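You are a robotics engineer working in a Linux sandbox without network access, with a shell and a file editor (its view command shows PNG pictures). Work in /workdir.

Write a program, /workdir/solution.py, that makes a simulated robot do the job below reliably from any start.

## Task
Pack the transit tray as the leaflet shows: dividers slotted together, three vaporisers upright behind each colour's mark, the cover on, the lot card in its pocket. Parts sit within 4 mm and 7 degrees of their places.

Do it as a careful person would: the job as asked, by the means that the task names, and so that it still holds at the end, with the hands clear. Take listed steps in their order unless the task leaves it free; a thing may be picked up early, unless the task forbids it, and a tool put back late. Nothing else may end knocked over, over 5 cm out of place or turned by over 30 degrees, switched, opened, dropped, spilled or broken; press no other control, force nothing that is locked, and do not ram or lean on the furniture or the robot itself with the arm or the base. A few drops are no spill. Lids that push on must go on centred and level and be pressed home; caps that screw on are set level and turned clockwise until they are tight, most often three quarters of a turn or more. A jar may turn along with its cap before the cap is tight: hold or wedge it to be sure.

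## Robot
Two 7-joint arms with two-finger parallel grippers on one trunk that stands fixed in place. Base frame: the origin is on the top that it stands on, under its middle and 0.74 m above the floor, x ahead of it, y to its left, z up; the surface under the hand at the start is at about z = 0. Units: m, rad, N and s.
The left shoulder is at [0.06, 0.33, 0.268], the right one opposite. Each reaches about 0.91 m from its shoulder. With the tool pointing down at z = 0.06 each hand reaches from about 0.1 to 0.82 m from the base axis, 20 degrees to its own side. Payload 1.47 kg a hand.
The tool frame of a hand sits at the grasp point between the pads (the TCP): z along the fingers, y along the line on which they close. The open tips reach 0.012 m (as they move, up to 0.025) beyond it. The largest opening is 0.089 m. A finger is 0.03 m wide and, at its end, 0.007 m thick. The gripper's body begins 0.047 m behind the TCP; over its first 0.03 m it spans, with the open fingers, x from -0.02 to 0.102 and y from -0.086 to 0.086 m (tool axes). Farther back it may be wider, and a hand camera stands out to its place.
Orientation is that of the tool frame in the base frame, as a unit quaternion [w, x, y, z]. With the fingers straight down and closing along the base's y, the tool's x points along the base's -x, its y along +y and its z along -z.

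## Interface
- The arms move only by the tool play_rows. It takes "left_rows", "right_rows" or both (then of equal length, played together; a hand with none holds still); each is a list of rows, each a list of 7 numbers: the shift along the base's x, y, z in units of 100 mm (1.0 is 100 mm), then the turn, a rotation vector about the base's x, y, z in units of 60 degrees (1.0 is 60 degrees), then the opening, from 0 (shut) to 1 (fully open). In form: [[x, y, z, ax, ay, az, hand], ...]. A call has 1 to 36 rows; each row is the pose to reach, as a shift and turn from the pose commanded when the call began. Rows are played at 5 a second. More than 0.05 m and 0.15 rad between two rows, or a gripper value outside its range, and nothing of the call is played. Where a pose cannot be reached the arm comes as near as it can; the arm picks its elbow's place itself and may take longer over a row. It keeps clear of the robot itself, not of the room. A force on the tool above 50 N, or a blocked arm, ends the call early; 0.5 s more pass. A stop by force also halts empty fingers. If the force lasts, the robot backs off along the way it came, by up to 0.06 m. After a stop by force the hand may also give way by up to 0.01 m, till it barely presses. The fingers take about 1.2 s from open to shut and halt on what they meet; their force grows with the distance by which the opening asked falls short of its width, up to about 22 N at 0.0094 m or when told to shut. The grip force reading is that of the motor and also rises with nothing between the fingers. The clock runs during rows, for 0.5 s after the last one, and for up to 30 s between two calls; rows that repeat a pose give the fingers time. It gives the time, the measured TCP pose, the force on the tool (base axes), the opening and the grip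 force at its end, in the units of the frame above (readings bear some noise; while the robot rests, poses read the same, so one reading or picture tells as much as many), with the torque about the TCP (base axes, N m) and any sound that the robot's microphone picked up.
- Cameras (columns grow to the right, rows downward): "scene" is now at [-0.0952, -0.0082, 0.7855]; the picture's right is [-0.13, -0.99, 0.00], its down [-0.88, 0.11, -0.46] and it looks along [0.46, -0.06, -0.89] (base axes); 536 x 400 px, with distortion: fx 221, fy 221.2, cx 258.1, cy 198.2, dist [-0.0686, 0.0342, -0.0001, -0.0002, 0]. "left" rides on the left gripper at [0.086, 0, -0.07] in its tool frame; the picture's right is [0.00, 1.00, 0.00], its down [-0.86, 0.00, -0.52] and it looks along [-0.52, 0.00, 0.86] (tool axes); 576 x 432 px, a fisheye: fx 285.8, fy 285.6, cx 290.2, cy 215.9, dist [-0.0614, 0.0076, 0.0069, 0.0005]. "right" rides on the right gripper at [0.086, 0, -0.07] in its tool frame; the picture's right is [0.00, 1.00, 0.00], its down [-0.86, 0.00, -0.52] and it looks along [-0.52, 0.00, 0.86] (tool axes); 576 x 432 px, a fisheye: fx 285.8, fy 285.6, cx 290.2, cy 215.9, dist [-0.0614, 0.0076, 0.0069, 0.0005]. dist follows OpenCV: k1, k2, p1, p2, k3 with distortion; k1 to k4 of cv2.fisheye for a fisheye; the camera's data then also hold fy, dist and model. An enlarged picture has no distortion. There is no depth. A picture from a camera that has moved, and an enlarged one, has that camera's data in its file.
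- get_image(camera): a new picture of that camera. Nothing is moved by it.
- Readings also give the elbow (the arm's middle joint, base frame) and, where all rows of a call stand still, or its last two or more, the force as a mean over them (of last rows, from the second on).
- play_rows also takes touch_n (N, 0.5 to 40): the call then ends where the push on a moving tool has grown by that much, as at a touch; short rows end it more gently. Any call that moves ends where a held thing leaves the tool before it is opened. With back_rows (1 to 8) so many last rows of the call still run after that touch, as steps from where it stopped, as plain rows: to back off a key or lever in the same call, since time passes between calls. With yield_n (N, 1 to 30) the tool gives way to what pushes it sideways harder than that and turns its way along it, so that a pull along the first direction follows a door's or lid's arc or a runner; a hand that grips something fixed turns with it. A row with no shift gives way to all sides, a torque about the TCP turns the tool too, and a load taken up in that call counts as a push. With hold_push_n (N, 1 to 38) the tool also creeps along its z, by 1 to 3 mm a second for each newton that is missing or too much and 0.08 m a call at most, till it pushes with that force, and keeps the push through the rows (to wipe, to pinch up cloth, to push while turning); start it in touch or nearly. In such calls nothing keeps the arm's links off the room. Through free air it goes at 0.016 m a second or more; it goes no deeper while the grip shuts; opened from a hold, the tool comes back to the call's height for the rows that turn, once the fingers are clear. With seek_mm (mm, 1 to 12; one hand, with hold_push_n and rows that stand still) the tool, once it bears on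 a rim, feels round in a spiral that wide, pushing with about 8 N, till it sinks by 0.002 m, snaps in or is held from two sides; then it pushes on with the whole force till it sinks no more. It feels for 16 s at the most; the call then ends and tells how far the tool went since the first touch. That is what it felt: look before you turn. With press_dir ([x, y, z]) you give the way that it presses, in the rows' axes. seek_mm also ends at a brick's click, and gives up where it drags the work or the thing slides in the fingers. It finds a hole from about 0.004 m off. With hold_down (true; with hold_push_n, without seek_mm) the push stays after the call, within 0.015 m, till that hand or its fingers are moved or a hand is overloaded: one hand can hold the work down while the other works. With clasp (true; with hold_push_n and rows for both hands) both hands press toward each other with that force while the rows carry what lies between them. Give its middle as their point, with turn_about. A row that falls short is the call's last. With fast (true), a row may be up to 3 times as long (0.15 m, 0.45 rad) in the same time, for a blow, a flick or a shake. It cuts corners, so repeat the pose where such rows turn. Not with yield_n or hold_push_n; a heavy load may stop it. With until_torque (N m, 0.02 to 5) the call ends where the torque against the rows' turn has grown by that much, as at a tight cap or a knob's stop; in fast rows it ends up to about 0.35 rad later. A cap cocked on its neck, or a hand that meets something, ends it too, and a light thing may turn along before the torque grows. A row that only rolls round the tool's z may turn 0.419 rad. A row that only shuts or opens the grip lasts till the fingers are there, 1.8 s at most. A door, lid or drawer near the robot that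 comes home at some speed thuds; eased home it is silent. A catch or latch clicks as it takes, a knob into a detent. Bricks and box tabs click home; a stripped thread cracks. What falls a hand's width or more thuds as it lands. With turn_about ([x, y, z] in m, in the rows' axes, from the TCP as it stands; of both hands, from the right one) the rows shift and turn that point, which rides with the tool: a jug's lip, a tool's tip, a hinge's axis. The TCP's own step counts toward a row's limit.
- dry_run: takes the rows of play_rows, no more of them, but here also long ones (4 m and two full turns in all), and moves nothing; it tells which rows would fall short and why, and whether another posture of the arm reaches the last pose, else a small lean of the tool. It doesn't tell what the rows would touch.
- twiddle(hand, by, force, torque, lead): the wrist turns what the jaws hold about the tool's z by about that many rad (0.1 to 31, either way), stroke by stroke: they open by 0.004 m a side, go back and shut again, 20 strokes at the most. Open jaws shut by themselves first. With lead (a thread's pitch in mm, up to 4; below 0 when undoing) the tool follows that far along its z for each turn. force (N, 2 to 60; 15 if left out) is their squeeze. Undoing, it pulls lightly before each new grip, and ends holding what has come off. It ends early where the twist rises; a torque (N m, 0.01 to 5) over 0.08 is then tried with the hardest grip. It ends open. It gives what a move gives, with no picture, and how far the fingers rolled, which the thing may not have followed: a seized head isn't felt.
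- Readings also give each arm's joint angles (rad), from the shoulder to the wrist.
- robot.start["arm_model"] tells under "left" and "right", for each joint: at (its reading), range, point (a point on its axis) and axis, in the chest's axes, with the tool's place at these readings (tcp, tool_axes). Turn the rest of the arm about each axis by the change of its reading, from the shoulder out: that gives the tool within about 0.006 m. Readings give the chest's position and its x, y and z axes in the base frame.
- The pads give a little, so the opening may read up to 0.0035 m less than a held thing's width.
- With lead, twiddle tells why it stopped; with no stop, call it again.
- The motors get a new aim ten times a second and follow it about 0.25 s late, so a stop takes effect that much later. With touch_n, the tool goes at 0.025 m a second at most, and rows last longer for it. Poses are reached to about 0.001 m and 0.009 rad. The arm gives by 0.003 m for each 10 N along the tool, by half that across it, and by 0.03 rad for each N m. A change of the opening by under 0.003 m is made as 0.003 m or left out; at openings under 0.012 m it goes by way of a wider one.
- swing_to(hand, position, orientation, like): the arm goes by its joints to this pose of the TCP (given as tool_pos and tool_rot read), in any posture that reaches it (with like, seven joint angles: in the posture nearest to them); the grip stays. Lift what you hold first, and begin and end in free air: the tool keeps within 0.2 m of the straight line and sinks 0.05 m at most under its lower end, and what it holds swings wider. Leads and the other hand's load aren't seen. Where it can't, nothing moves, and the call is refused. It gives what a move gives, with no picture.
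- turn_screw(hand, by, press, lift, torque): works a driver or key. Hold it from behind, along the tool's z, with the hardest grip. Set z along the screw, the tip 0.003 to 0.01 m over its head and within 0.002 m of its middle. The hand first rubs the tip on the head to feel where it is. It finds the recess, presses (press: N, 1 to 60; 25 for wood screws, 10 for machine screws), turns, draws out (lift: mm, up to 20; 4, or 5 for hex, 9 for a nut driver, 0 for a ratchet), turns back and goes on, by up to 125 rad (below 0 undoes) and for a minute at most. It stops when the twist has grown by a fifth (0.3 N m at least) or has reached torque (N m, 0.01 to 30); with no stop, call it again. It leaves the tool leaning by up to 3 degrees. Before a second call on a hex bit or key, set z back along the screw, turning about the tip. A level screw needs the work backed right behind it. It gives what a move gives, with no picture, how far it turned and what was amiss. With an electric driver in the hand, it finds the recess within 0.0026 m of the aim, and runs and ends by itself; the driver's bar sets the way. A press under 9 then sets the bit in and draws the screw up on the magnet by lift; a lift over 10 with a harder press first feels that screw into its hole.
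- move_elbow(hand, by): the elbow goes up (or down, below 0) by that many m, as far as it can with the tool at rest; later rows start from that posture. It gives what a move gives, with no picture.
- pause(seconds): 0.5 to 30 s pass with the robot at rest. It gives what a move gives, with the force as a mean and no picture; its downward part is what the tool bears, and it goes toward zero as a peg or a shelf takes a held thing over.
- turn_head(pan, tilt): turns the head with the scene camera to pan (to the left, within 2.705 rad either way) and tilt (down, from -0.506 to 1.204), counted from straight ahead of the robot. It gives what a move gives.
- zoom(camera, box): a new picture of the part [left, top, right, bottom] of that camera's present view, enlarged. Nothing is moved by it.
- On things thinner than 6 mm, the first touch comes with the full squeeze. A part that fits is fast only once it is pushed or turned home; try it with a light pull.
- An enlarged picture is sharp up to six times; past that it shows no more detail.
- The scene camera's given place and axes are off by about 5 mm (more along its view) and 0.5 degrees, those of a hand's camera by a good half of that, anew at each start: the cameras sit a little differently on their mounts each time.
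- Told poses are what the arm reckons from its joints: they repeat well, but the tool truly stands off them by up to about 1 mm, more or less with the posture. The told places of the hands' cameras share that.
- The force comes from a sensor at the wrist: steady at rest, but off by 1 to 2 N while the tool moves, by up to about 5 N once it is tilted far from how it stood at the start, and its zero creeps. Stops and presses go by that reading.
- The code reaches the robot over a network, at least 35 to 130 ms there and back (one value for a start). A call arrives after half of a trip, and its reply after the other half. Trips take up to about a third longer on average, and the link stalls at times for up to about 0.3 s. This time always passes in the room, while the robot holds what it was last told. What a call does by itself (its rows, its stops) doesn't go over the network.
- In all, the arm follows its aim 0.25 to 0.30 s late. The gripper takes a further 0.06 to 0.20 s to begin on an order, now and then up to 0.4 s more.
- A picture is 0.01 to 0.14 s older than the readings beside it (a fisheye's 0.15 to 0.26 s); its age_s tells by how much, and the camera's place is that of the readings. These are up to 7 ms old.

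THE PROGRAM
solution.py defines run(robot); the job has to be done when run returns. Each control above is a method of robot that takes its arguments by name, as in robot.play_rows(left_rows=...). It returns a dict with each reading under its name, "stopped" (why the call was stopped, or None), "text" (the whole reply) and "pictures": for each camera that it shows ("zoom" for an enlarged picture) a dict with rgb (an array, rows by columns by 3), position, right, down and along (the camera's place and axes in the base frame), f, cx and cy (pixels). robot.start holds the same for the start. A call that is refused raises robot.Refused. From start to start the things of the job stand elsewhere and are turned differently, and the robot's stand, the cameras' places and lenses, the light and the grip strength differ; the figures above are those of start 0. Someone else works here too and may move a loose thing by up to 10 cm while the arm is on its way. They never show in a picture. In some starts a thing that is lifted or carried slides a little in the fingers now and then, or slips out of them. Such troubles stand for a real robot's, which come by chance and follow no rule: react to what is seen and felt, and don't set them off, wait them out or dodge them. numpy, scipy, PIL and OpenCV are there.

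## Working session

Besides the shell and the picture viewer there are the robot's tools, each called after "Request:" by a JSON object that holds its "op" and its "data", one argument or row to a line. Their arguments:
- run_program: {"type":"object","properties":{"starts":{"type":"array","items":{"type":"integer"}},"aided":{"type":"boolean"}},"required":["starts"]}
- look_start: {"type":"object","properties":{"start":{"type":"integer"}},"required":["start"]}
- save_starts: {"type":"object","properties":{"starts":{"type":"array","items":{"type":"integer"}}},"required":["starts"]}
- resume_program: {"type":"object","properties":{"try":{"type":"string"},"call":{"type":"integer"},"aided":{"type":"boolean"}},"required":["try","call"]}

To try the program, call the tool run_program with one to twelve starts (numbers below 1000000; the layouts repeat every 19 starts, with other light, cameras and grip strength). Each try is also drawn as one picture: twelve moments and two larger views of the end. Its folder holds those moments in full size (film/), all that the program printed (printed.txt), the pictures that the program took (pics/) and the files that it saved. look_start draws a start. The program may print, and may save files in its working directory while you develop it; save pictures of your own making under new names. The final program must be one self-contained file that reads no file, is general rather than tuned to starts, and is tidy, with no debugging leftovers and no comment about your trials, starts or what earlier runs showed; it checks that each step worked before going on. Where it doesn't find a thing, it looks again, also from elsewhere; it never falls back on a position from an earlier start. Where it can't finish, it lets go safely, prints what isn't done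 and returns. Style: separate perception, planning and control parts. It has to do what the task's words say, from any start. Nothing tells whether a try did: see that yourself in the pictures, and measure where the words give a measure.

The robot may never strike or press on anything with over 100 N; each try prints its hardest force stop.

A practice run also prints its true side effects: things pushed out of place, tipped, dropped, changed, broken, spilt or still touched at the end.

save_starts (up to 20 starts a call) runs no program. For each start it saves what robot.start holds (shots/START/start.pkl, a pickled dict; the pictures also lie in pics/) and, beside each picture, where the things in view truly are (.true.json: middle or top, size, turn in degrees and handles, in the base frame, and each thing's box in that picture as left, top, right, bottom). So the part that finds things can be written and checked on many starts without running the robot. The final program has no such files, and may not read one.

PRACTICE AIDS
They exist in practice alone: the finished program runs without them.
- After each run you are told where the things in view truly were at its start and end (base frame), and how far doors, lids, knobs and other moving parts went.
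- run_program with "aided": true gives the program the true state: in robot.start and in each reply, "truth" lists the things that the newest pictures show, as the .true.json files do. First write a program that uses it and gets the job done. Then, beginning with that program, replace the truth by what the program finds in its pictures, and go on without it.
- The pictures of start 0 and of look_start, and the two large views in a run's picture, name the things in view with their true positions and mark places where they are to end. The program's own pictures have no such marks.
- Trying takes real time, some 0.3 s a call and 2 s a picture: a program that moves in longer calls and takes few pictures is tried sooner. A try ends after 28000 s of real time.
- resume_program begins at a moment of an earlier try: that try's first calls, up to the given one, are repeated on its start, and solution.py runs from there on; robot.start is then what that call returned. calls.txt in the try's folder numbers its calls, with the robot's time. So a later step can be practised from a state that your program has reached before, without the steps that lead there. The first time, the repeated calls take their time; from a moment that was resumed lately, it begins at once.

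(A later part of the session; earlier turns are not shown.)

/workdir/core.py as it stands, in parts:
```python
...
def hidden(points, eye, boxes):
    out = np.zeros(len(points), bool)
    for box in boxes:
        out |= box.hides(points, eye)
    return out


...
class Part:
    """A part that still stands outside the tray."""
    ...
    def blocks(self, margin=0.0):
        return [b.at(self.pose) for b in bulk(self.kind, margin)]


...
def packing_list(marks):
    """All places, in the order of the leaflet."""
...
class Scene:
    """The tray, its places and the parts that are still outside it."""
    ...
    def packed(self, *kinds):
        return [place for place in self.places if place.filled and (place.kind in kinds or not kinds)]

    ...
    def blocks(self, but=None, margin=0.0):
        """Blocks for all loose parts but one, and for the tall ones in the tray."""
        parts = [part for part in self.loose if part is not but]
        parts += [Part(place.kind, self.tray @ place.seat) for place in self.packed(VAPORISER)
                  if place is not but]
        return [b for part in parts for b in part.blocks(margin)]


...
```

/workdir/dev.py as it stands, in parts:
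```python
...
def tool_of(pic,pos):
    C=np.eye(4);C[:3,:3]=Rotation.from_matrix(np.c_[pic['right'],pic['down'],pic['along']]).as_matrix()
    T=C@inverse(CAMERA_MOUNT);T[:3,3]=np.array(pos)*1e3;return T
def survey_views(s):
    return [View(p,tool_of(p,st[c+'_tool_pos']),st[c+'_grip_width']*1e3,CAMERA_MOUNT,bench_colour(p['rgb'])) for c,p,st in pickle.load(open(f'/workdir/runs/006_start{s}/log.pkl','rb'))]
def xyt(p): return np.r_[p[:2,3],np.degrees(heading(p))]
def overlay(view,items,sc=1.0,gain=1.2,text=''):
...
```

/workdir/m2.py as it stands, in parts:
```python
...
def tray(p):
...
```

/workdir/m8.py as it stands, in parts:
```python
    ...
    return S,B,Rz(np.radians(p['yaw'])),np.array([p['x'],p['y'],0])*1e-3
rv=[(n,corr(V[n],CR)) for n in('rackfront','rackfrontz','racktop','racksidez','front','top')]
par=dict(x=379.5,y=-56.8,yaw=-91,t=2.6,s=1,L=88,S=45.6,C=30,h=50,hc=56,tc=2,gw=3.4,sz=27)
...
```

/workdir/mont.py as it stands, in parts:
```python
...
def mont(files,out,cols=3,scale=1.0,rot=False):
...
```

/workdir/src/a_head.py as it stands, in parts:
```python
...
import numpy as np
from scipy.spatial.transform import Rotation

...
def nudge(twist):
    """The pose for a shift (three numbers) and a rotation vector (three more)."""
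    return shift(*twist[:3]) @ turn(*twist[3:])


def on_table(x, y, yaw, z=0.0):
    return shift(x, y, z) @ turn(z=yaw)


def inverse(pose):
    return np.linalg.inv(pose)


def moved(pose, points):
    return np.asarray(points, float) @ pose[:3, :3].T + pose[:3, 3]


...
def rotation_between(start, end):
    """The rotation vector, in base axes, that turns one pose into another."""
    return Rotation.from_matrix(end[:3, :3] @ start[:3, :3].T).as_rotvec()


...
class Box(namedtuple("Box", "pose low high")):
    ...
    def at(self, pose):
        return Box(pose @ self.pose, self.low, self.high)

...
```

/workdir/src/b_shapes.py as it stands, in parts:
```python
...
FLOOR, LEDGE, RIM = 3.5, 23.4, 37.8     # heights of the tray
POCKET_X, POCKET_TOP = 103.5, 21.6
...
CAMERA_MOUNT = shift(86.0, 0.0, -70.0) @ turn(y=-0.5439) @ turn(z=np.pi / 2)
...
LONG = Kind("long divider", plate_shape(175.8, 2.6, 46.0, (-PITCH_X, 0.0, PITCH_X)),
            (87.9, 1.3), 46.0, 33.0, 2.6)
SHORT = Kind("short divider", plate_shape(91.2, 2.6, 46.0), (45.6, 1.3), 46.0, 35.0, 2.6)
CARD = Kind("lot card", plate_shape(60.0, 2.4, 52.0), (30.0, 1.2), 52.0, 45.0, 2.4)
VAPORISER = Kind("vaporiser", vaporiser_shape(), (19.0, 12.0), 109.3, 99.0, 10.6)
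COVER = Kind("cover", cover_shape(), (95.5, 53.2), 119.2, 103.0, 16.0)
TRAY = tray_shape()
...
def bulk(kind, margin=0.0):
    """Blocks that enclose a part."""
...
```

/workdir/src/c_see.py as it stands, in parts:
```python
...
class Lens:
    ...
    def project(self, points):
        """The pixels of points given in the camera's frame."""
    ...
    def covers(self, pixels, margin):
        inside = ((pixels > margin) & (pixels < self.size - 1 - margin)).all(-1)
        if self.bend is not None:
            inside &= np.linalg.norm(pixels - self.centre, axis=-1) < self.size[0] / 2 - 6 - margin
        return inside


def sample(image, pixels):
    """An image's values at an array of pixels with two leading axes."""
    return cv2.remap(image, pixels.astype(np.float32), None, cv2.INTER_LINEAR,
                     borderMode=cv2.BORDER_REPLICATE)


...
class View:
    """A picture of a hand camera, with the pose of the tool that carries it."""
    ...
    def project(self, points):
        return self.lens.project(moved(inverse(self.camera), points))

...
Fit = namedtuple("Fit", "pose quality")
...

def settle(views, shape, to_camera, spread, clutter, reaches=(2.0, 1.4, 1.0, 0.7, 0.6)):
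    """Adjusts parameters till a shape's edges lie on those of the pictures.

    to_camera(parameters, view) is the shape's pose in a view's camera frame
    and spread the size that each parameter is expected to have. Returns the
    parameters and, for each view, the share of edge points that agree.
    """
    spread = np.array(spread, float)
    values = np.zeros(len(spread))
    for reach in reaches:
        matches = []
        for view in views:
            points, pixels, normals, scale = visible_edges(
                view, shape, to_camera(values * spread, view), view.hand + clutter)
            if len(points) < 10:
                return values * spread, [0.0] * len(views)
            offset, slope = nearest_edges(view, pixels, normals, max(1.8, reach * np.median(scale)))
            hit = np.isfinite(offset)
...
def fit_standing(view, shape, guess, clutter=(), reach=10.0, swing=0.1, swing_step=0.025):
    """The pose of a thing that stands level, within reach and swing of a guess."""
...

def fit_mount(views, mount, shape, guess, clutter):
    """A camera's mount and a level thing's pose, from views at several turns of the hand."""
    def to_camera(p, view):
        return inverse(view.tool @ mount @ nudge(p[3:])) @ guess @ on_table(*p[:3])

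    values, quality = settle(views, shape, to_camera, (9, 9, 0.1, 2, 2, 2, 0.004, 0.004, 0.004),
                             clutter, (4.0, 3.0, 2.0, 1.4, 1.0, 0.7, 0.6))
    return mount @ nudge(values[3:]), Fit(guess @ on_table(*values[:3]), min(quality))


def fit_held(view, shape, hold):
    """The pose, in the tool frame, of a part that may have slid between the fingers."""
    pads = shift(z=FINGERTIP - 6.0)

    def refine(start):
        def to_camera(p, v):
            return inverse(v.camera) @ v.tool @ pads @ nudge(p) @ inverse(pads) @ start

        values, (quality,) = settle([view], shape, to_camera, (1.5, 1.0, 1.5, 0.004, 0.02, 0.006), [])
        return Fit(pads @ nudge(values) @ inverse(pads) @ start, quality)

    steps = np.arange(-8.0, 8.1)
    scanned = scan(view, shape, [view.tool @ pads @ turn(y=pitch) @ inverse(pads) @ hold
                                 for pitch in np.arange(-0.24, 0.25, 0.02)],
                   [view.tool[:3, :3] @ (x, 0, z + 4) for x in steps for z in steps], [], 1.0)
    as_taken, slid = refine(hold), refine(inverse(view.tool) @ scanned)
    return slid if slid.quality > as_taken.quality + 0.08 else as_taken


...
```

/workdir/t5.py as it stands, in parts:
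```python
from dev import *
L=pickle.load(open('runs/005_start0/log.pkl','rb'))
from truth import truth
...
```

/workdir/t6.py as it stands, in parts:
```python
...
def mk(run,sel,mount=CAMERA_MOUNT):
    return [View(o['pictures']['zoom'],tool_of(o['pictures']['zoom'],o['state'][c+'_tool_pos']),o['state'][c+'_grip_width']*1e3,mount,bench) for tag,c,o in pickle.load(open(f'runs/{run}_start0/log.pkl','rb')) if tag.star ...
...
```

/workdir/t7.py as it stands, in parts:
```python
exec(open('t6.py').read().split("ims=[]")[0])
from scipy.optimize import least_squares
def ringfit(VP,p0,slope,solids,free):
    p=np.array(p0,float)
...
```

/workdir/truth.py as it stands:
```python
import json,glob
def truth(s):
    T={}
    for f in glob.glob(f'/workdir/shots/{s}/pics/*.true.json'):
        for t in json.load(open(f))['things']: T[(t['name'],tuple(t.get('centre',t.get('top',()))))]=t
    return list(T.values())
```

View /workdir/v/a.png

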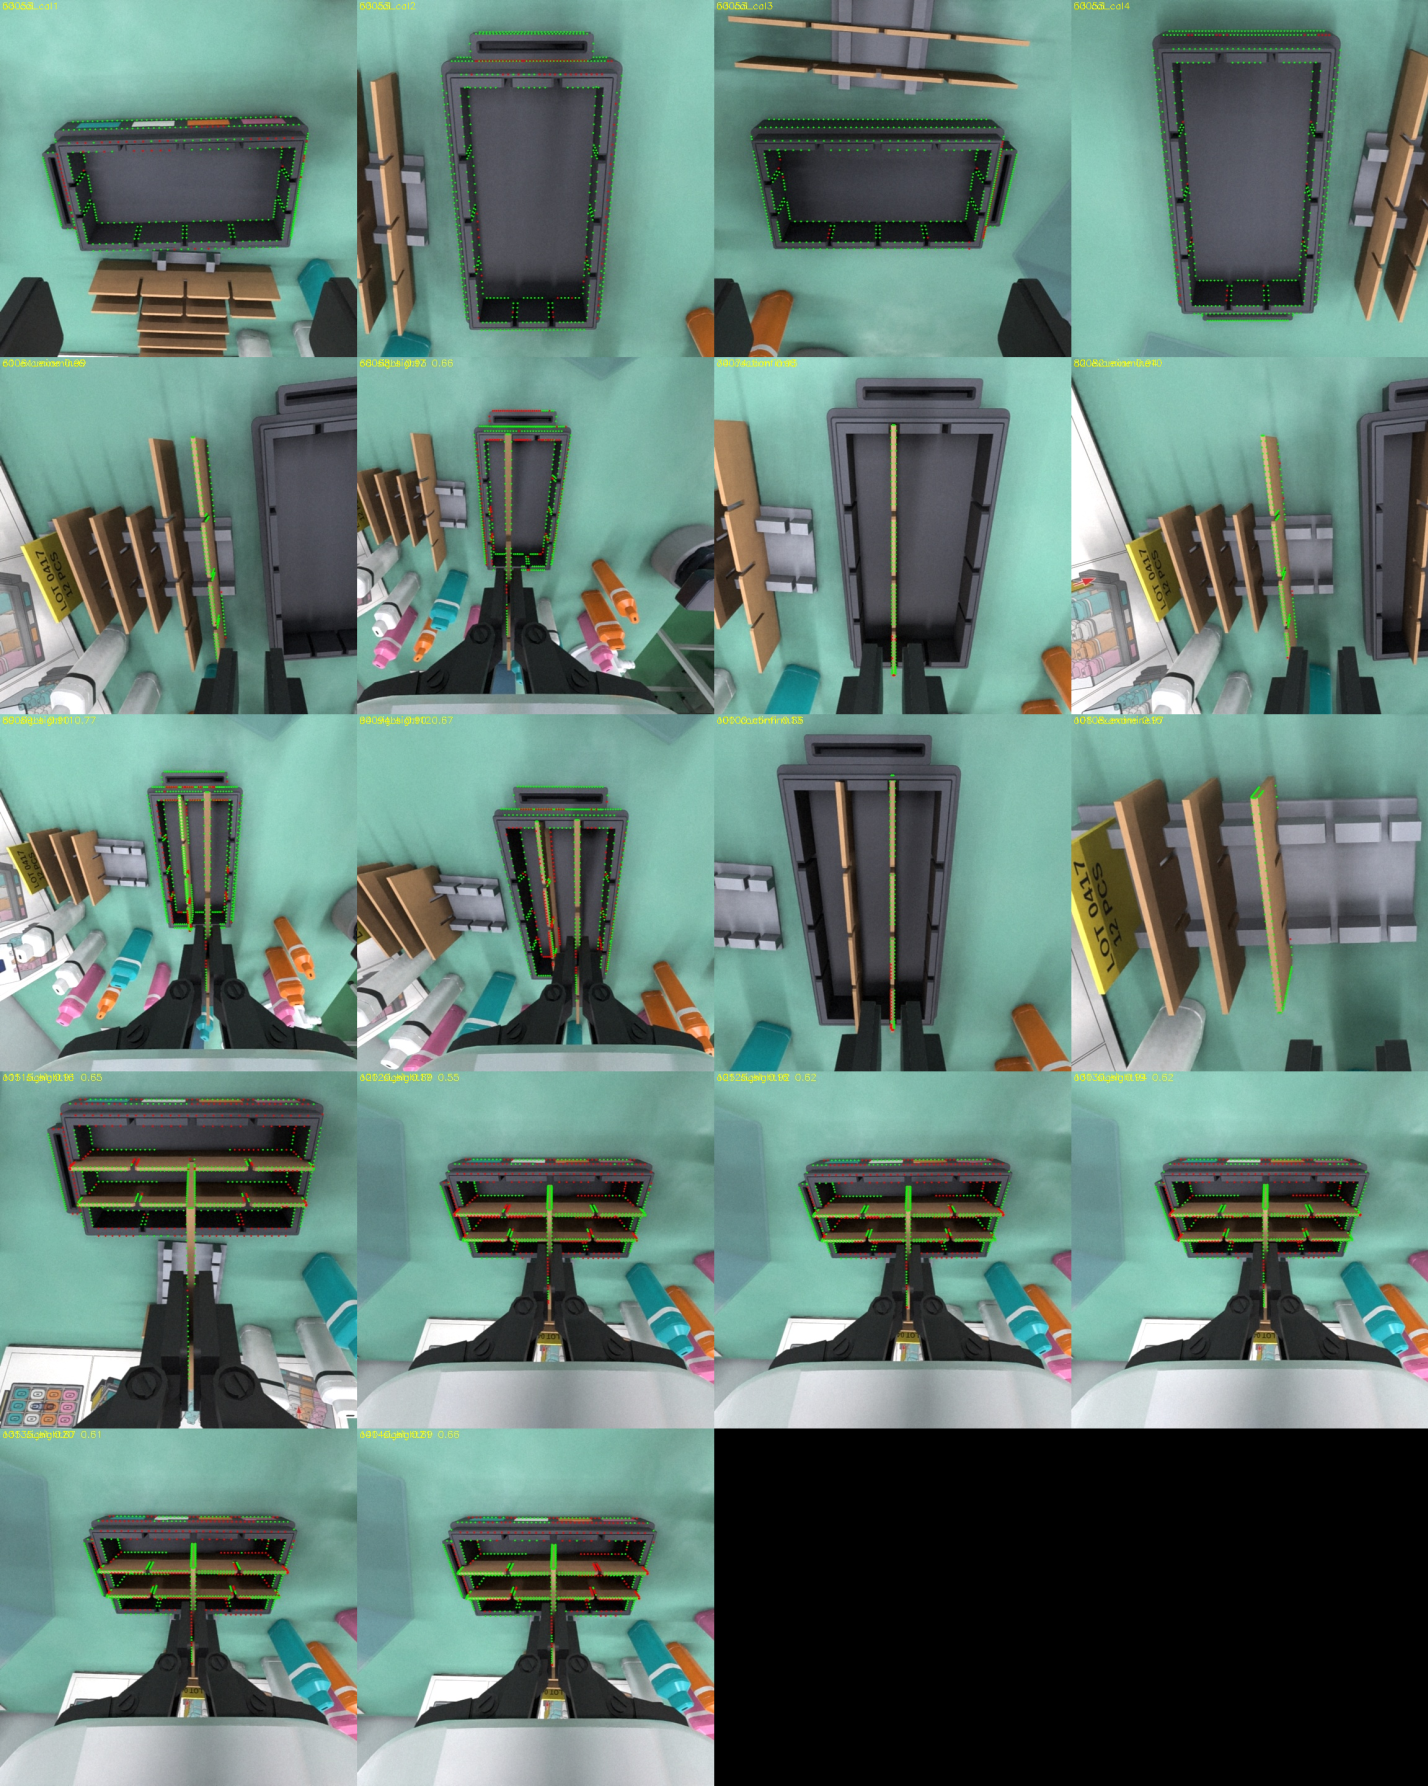

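```bash
cd /workdir && grep lowered runs/008_start0/log.txt | sed 's/stopped in.*tool got//' ; python3 - <<'EOF'
import cv2,glob,mont
a=cv2.imread('runs/008_start0/pics/'+sorted(f for f in __import__('os').listdir('runs/008_start0/pics') if f.endswith('png') and f>='115')[0])
print(sorted(__import__('os').listdir('runs/008_start0/pics'))[-16:])
A=cv2.resize(np.clip(a[20:308,60:540]*1.6,0,255).astype('uint8') if (np:=__import__('numpy')) else 0,None,fx=2.4,fy=2.4,interpolation=cv2.INTER_CUBIC)
fs=sorted(glob.glob('runs/008_start15/o*.jpg'))
B=np.vstack([np.hstack([cv2.imread(f) for f in fs[:2]]),np.hstack([cv2.imread(f) for f in fs[2:4]])])
cv2.imwrite('v/a.png',A);cv2.imwrite('v/b.png',B)
EOF
```

```text
[  70  104.3] lowered  0.5 [-0.1  0.2  0.5] [-0.  0.  0.] 2.3
[  91  136.6] lowered  32.6 [-0.3  0.1 -0.4] [0. 0. 0.] 2.3
[  96  144.3] lowered  0.5 [ 0.  -0.3 -0.1] [0. 0. 0.] 2.3
[ 117  180.8] lowered  19.0 [ 0.4 -0.3  0.1] [0.1 0.1 0. ] 2.3
[ 122  188.2] lowered  19.6 [-0.4 -0.1  0.2] [0.1 0.  0. ] 2.3
[ 127  193.9] lowered  31.3 [ 0.2 -0.1  0. ] [0. 0. 0.] 2.3
[ 132  201.3] lowered  21.3 [-0.6  0.   0.2] [0.1 0.  0. ] 2.3
[ 137  208.7] lowered  20.0 [-0.7 -0.1  0.3] [0.1 0.  0. ] 2.3
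[ 142  214.0] lowered  33.5 [ 0.   0.  -0.2] [ 0. -0.  0.] 2.3
['120_zoom.json', '120_zoom.png', '129_zoom.json', '129_zoom.png', '137_zoom.json', '137_zoom.png', '144_zoom.json', '144_zoom.png', '149_zoom.json', '149_zoom.png', '155_zoom.json', '155_zoom.png', '161_zoom.json', '161_zoom.png', '166_zoom.json', '166_zoom.png']
```

View /workdir/v/a.png

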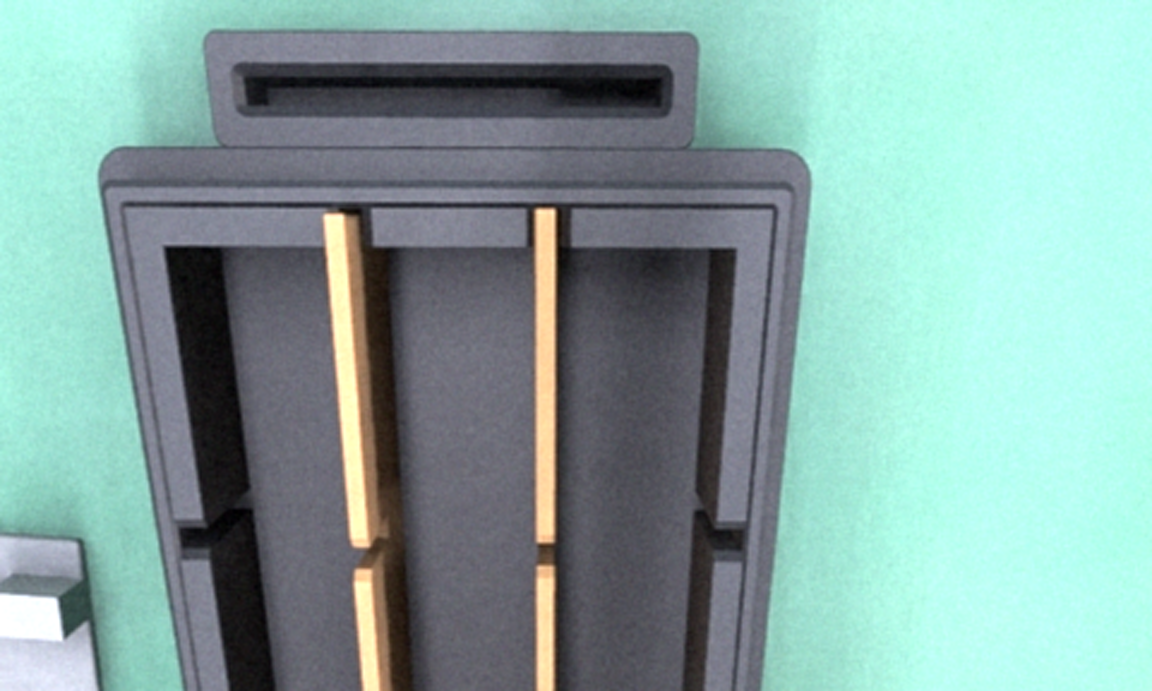

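View /workdir/v/b.png

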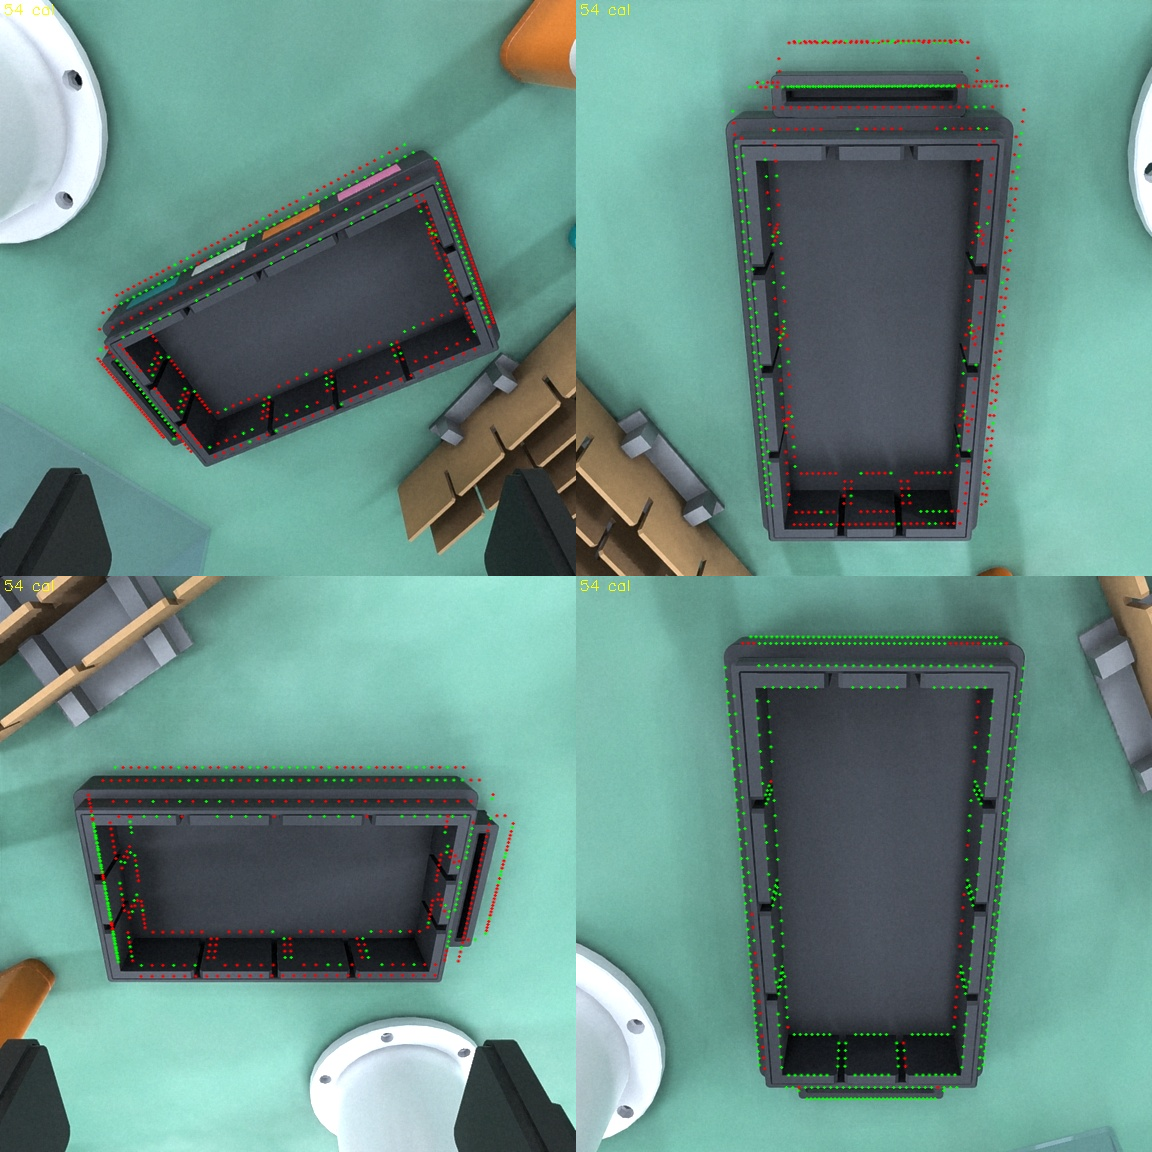

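```bash
cd /workdir && python3 - <<'EOF'
s=open('src/c_see.py').read()
s=s.replace('''def settle(views, shape, to_camera, spread, clutter, reaches=(2.0, 1.4, 1.0, 0.7, 0.6)):''','''def settle(views, shape, to_camera, spread, clutter, start=0.0):''')
s=s.replace('''    values = np.zeros(len(spread))
    for reach in reaches:''','''    values = start / spread
    for reach in (2.0, 1.4, 1.0, 0.7, 0.6):''')
a=s.index('def fit_mount');b=s.index('def fit_held')
s=s[:a]+'''def fit_mount(views, poses, shape, clutter):
    """A camera's mount and a level thing's pose, from views at several turns of the hand.

    poses tells where the thing seems to stand in each view by itself.
    """
    spread = np.array([9, 9, 0.1, 2, 2, 2, 0.004, 0.004, 0.004])
    points = shape.points[::20]

    def to_camera(p, view):
        return inverse(view.tool @ CAMERA_MOUNT @ nudge(p[3:])) @ poses[0] @ on_table(*p[:3])

    def misses(p):
        return np.concatenate([p / spread] + [
            (view.lens.project(moved(to_camera(p, view), points)) - view.project(moved(pose, points))).ravel() / 6
            for view, pose in zip(views, poses)])

    start = least_squares(misses, np.zeros(9), x_scale=spread).x
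    values, quality = settle(views, shape, to_camera, spread, clutter, start)
    return CAMERA_MOUNT @ nudge(values[3:]), Fit(poses[0] @ on_table(*values[:3]), min(quality))


'''+s[b:]
open('src/c_see.py','w').write(s)
s=open('src/a_head.py').read()
s=s.replace("from scipy.spatial","from scipy.optimize import least_squares\nfrom scipy.spatial")
open('src/a_head.py','w').write(s)
s=open('dev.py').read()
s+='''
KINDS={k.name:k for k in(LONG,SHORT,CARD,VAPORISER,COVER)}
def recs(run,tag=None): return [r for r in pickle.load(open(f'/workdir/runs/{run}/rec.pkl','rb')) if tag is None or r['tag'] in tag.split(',')]
def rview(r,mount=None):
    p=dict(r['pic'],rgb=cv2.imdecode(np.frombuffer(r['pic']['rgb'],np.uint8),1))
    return View(p,r['tool'],r['opening'],inverse(r['tool'])@r['camera'] if mount is None else mount,r['bench'])
def rscene(r):
    st=r['state'];sc=Scene();sc.tray=st['tray'];sc.loose=[Part(KINDS[n],p,c) for n,p,c in st['loose']]
    if st['marks']:
        sc.places=packing_list(st['marks'])
        for p,f in zip(sc.places,st['filled']): p.filled=f
    return sc
def tw(p): return np.r_[p[:3,3],np.degrees(rotation_between(np.eye(4),p))]
'''
open('dev.py','w').write(s)
EOF
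cat > t9.py <<'EOF'
from dev import *
for run in('008_start15','008_start0'):
    R=recs(run,'cal');V=[rview(r,CAMERA_MOUNT) for r in R];sc=rscene(R[0])
    F=[fit_standing(v,TRAY,sc.tray,sc.blocks(margin=2),14.) for v in V];print([(xyt(f.pose),round(f.quality,2)) for f in F])
    m,ft=fit_mount(V,[f.pose for f in F],TRAY,sc.blocks(margin=2));print(tw(inverse(CAMERA_MOUNT)@m),xyt(ft.pose),ft.quality)
ims=[]
for r in recs('008_start0','sight'):
    v=rview(r);sc=rscene(r);k=KINDS[r['kind']]
    cl=sc.blocks(margin=1.5)+[b.at(v.tool@r['part'][0]) for b in bulk(k,0.7)]+[b.at(sc.tray@p.seat) for p in sc.packed(LONG,SHORT) for b in bulk(p.kind,1.0)]
    f=fit_standing(v,TRAY,ft.pose,cl,4,0.03,0.015);print(r['call'],'tray only',xyt(inverse(ft.pose)@f.pose),'%.2f'%f.quality,'with dividers',xyt(inverse(ft.pose)@r['tray'][0]),'hold',tw(r['part'][0])[:3])
    ims.append(overlay(v,[(TRAY,f.pose,cl),(k.shape,v.tool@r['part'][0],[])],2)[:700])
mont.mont([ims[3]],'v/a.png',1)
EOF
python3 t9.py
```

```text
[(array([ 247.22, -293.31, -105.59]), np.float32(0.84)), (array([ 247.76, -285.14, -105.61]), np.float32(0.79)), (array([ 240.97, -286.14, -105.59]), np.float32(0.83)), (array([ 242.51, -293.08, -105.59]), np.float32(0.88))]
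[ 1.76 -3.99 -2.26 -0.01 -0.01 -0.22] [ 245.06 -289.04 -105.41] 0.7954309
[(array([286.16, -63.1 , -86.64]), np.float32(0.59)), (array([288.03, -61.2 , -86.6 ]), np.float32(0.79)), (array([285.57, -59.21, -86.52]), np.float32(0.77)), (array([283.78, -61.28, -86.6 ]), np.float32(0.81))]
[ 1.61 -0.75  0.79 -0.09  0.1   0.02] [285.89 -61.19 -86.56] 0.8177696
68 tray only [ 0.63 -0.16 -0.02] 0.66 with dividers [ 0.63 -0.16 -0.02] hold [-0.07  0.45 57.57]
89 tray only [ 0.63  0.31 -0.02] 0.78 with dividers [ 0.61  0.38 -0.03] hold [ 0.19  0.46 57.57]
94 tray only [ 0.69 -0.25  0.01] 0.73 with dividers [ 0.68 -0.11  0.03] hold [ 0.27  0.41 57.39]
115 tray only [-0.05 -0.04  0.01] 0.72 with dividers [-0.04  0.37 -0.01] hold [ 0.42  0.52 59.83]
120 tray only [-0.08 -0.08 -0.  ] 0.63 with dividers [-0.08  0.57 -0.02] hold [ 0.78  0.49 59.65]
125 tray only [ 0.01 -0.3   0.  ] 0.66 with dividers [-0.    0.37 -0.04] hold [ 1.1   0.4  59.46]
130 tray only [ 0.07 -1.27 -0.27] 0.59 with dividers [ 0.08  0.26 -0.01] hold [ 1.37  0.37 59.28]
135 tray only [ 0.29 -0.02 -0.06] 0.64 with dividers [ 0.28  0.54 -0.03] hold [ 1.63  0.38 59.07]
140 tray only [-0.08 -0.79 -0.15] 0.59 with dividers [-0.14  0.49 -0.07] hold [ 1.98  0.37 58.95]
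```

View /workdir/v/a.png

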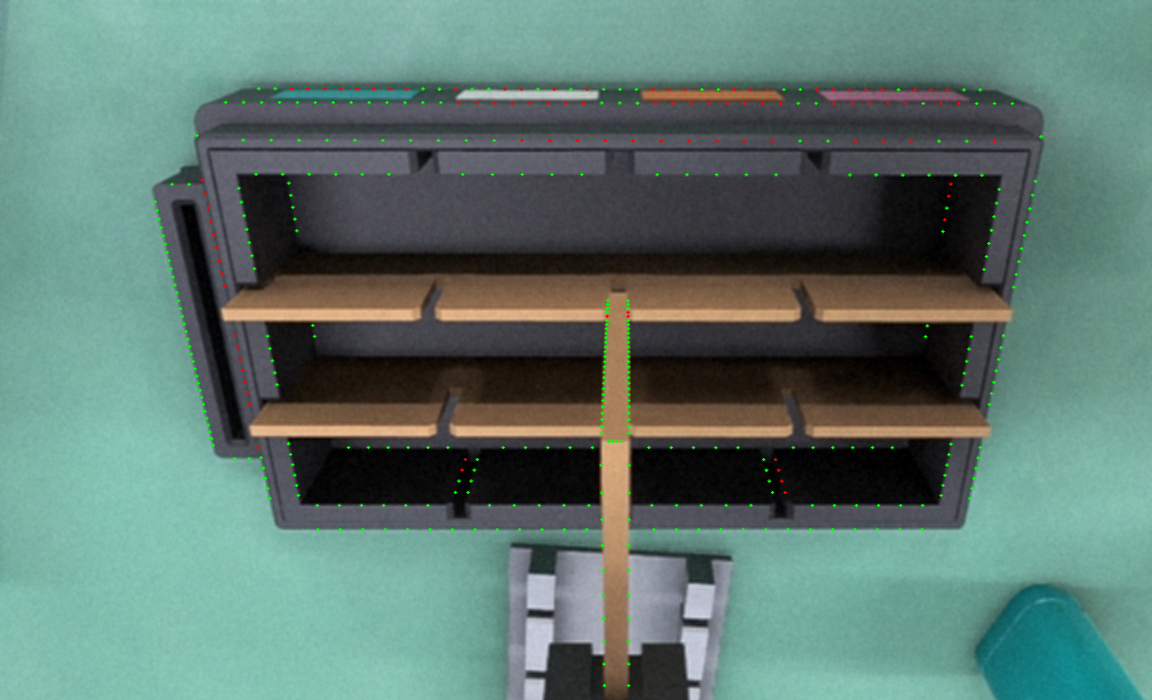

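```bash
cd /workdir && cat > t10.py <<'EOF'
from dev import *
bench=np.array([85.,125,112]);sets=[]
L=pickle.load(open('runs/005_start0/log.pkl','rb'))
for cam in('right','left'):
    sets.append(([View(o['pictures']['zoom'],tool_of(o['pictures']['zoom'],o['state'][c+'_tool_pos']),o['state'][c+'_grip_width']*1e3,CAMERA_MOUNT,bench) for tag,c,o in L if c==cam and tag.startswith('cal')],on_table(285.5,-61,np.radians(-86.3))))
for run in('008_start15','008_start0'):
    R=recs(run,'cal');sets.append(([rview(r,CAMERA_MOUNT) for r in R],rscene(R[0]).tray))
VP=[]
for V,g in sets:
    F=[fit_standing(v,TRAY,g,[],14.) for v in V];m,ft=fit_mount(V,[f.pose for f in F],TRAY,[])
    for v in V: v.camera=v.tool@m;v.eye=v.camera[:3,3];VP.append((v,ft.pose))
    print([np.round(xyt(inverse(ft.pose)@fit_standing(v,TRAY,ft.pose,[],3).pose)[:2],1).tolist() for v in V])
# mean profile across a wall, in the plane z=zref, for every view that sees it
def prof(v,pose,axis,side,rng,along,zref):
    u=np.arange(*rng,0.1);P=np.zeros((len(along),len(u),3));P[...,axis]=side*u;P[...,1-axis]=np.array(along)[:,None];P[...,2]=zref
    W=moved(pose,P);px=v.project(W)
    if not v.lens.covers(px,2).all() or hidden(W.reshape(-1,3)[::37],v.eye,v.hand).any(): return None
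    e=moved(inverse(pose),v.eye);return sample(v.rgb,px).astype(float).mean(0),(side*e[axis]-np.mean(rng))/(e[2]-zref)
out=[]
for axis,side,rng,along in((0,1,(72,122),np.r_[-28:-20,-8:8,20:28]),(0,-1,(72,122),np.r_[-28:-20,-8:8,20:28]),(1,1,(30,80),np.r_[-30:-10,10:30])):
    rows=[r for r in(prof(v,p,axis,side,rng,along,RIM) for v,p in VP) if r is not None];rows.sort(key=lambda r:r[1])
    im=np.zeros((26*27+20,560,3),np.uint8)
    for k,(pr,sl) in enumerate(rows):
        im[k*26:k*26+24,:500]=np.clip((pr/255)**0.7*330,0,255)[None,:500,::-1];cv2.putText(im,'%.2f'%sl,(505,k*26+18),0,0.5,(255,255,255),1)
        e=np.mean(rng)
        M=[(83.9,RIM),(83.9,FLOOR),(90.9,RIM),(92,RIM-1.1),(96.5,LEDGE),(96.5,0)]+([(110.5,POCKET_TOP),(110.5,0)] if side>0 else []) if axis==0 else [(41.6,RIM),(41.6,FLOOR),(48.6,RIM),(49.7,RIM-1.1),(54.2,LEDGE),(54.2,0)]
        for j,(x,z) in enumerate(M):
            h=280.;ex=e+sl*h;u=x+(ex-x)*(RIM-z)/(h+RIM-z);c=int(round((u-rng[0])*10))
            if 0<=c<500: im[k*26:k*26+7,c]=[(0,0,255),(0,255,255),(0,255,0),(255,0,0),(255,0,255),(255,255,255),(0,128,255),(255,255,0)][j]
    out.append(im)
cv2.imwrite('v/a.png',np.hstack(out))
EOF
python3 t10.py
```

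```text
[[-0.1, -0.1], [0.0, -0.0], [0.1, -0.0], [0.4, 0.1], [0.2, -0.0], [0.0, 0.0], [0.0, 0.0], [-0.0, -0.1], [-0.2, 0.0]]
[[0.0, -0.0], [0.1, 0.1], [-0.3, -0.0], [0.0, -0.0], [0.4, 0.1], [0.0, 0.0], [0.1, 0.0], [-0.1, -0.3], [-0.4, 0.0]]
[[0.1, -0.1], [0.1, 0.0], [-0.1, -0.1], [0.0, 0.1]]
[[0.0, 0.0], [0.2, -0.0], [-0.1, -0.1], [0.0, 0.0]]
```

View /workdir/v/a.png

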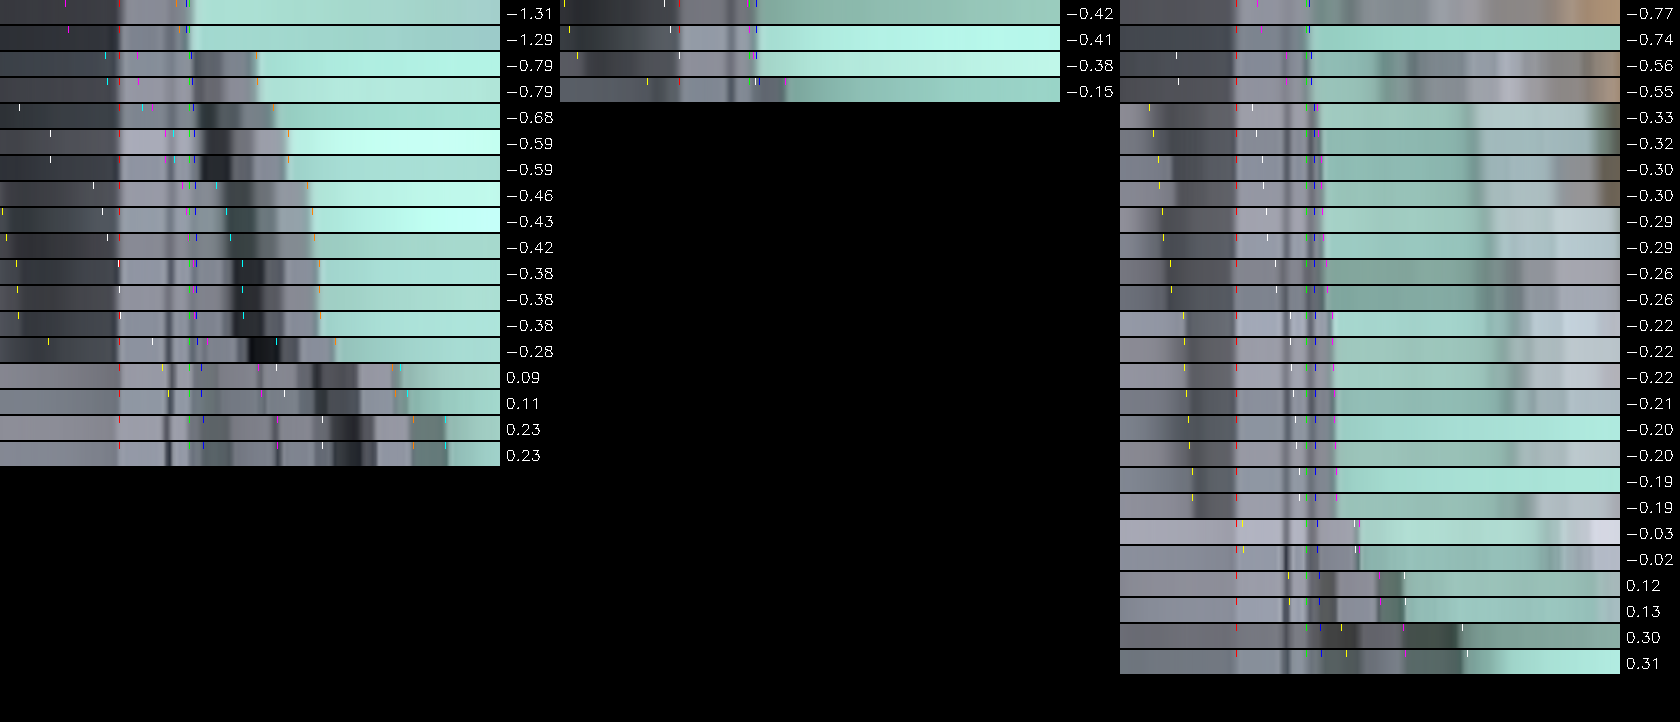

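```bash
cd /workdir && cat > t11.py <<'EOF'
exec(open('t6.py').read().split("ims=[]")[0])
def face(v,pose,xr,zr,y=-1.3,k=8):
    X,Z=np.meshgrid(np.arange(*xr,1/k),np.arange(*zr,1/k)[::-1]);P=np.stack([X,X*0+y,Z],-1)
    im=np.clip(sample(v.rgb,v.project(moved(pose,P)))[:,:,::-1]*1.3,0,255).astype(np.uint8)
    for x in range(int(xr[0])+1,int(xr[1])):
        if x%5==0: c=int((x-xr[0])*k);im[:8,c]=(0,0,255);im[-8:,c]=(0,0,255);cv2.putText(im,str(x),(c-8,20),0,0.33,(0,0,255))
    for z in range(int(zr[0])+1,int(zr[1])):
        if z%5==0: c=int((zr[1]-z)*k);im[c,:8]=(0,0,255);cv2.putText(im,str(z),(10,c+3),0,0.33,(0,0,255))
    return im
ims=[]
v=mk('004','rackfront',CAMERA_MOUNT@nudge([-.9,-.06,-.9,.0026,-.0016,.002]))[0]
f=fit_standing(v,LONG.shape,on_table(379,-56.6,np.radians(-90.7),3.9),reach=4);print(xyt(f.pose),f.quality)
ims.append(face(v,f.pose,(-95,0),(-5,52)))
r=recs('008_start0','examine')[2];v=rview(r);ims.append(face(v,r['fit'][0],(-50,50),(-5,52)))
mont.mont(ims,'v/a.png',2)
EOF
python3 t11.py
```

```text
[378.59 -55.94 -90.27] 0.84407544
```

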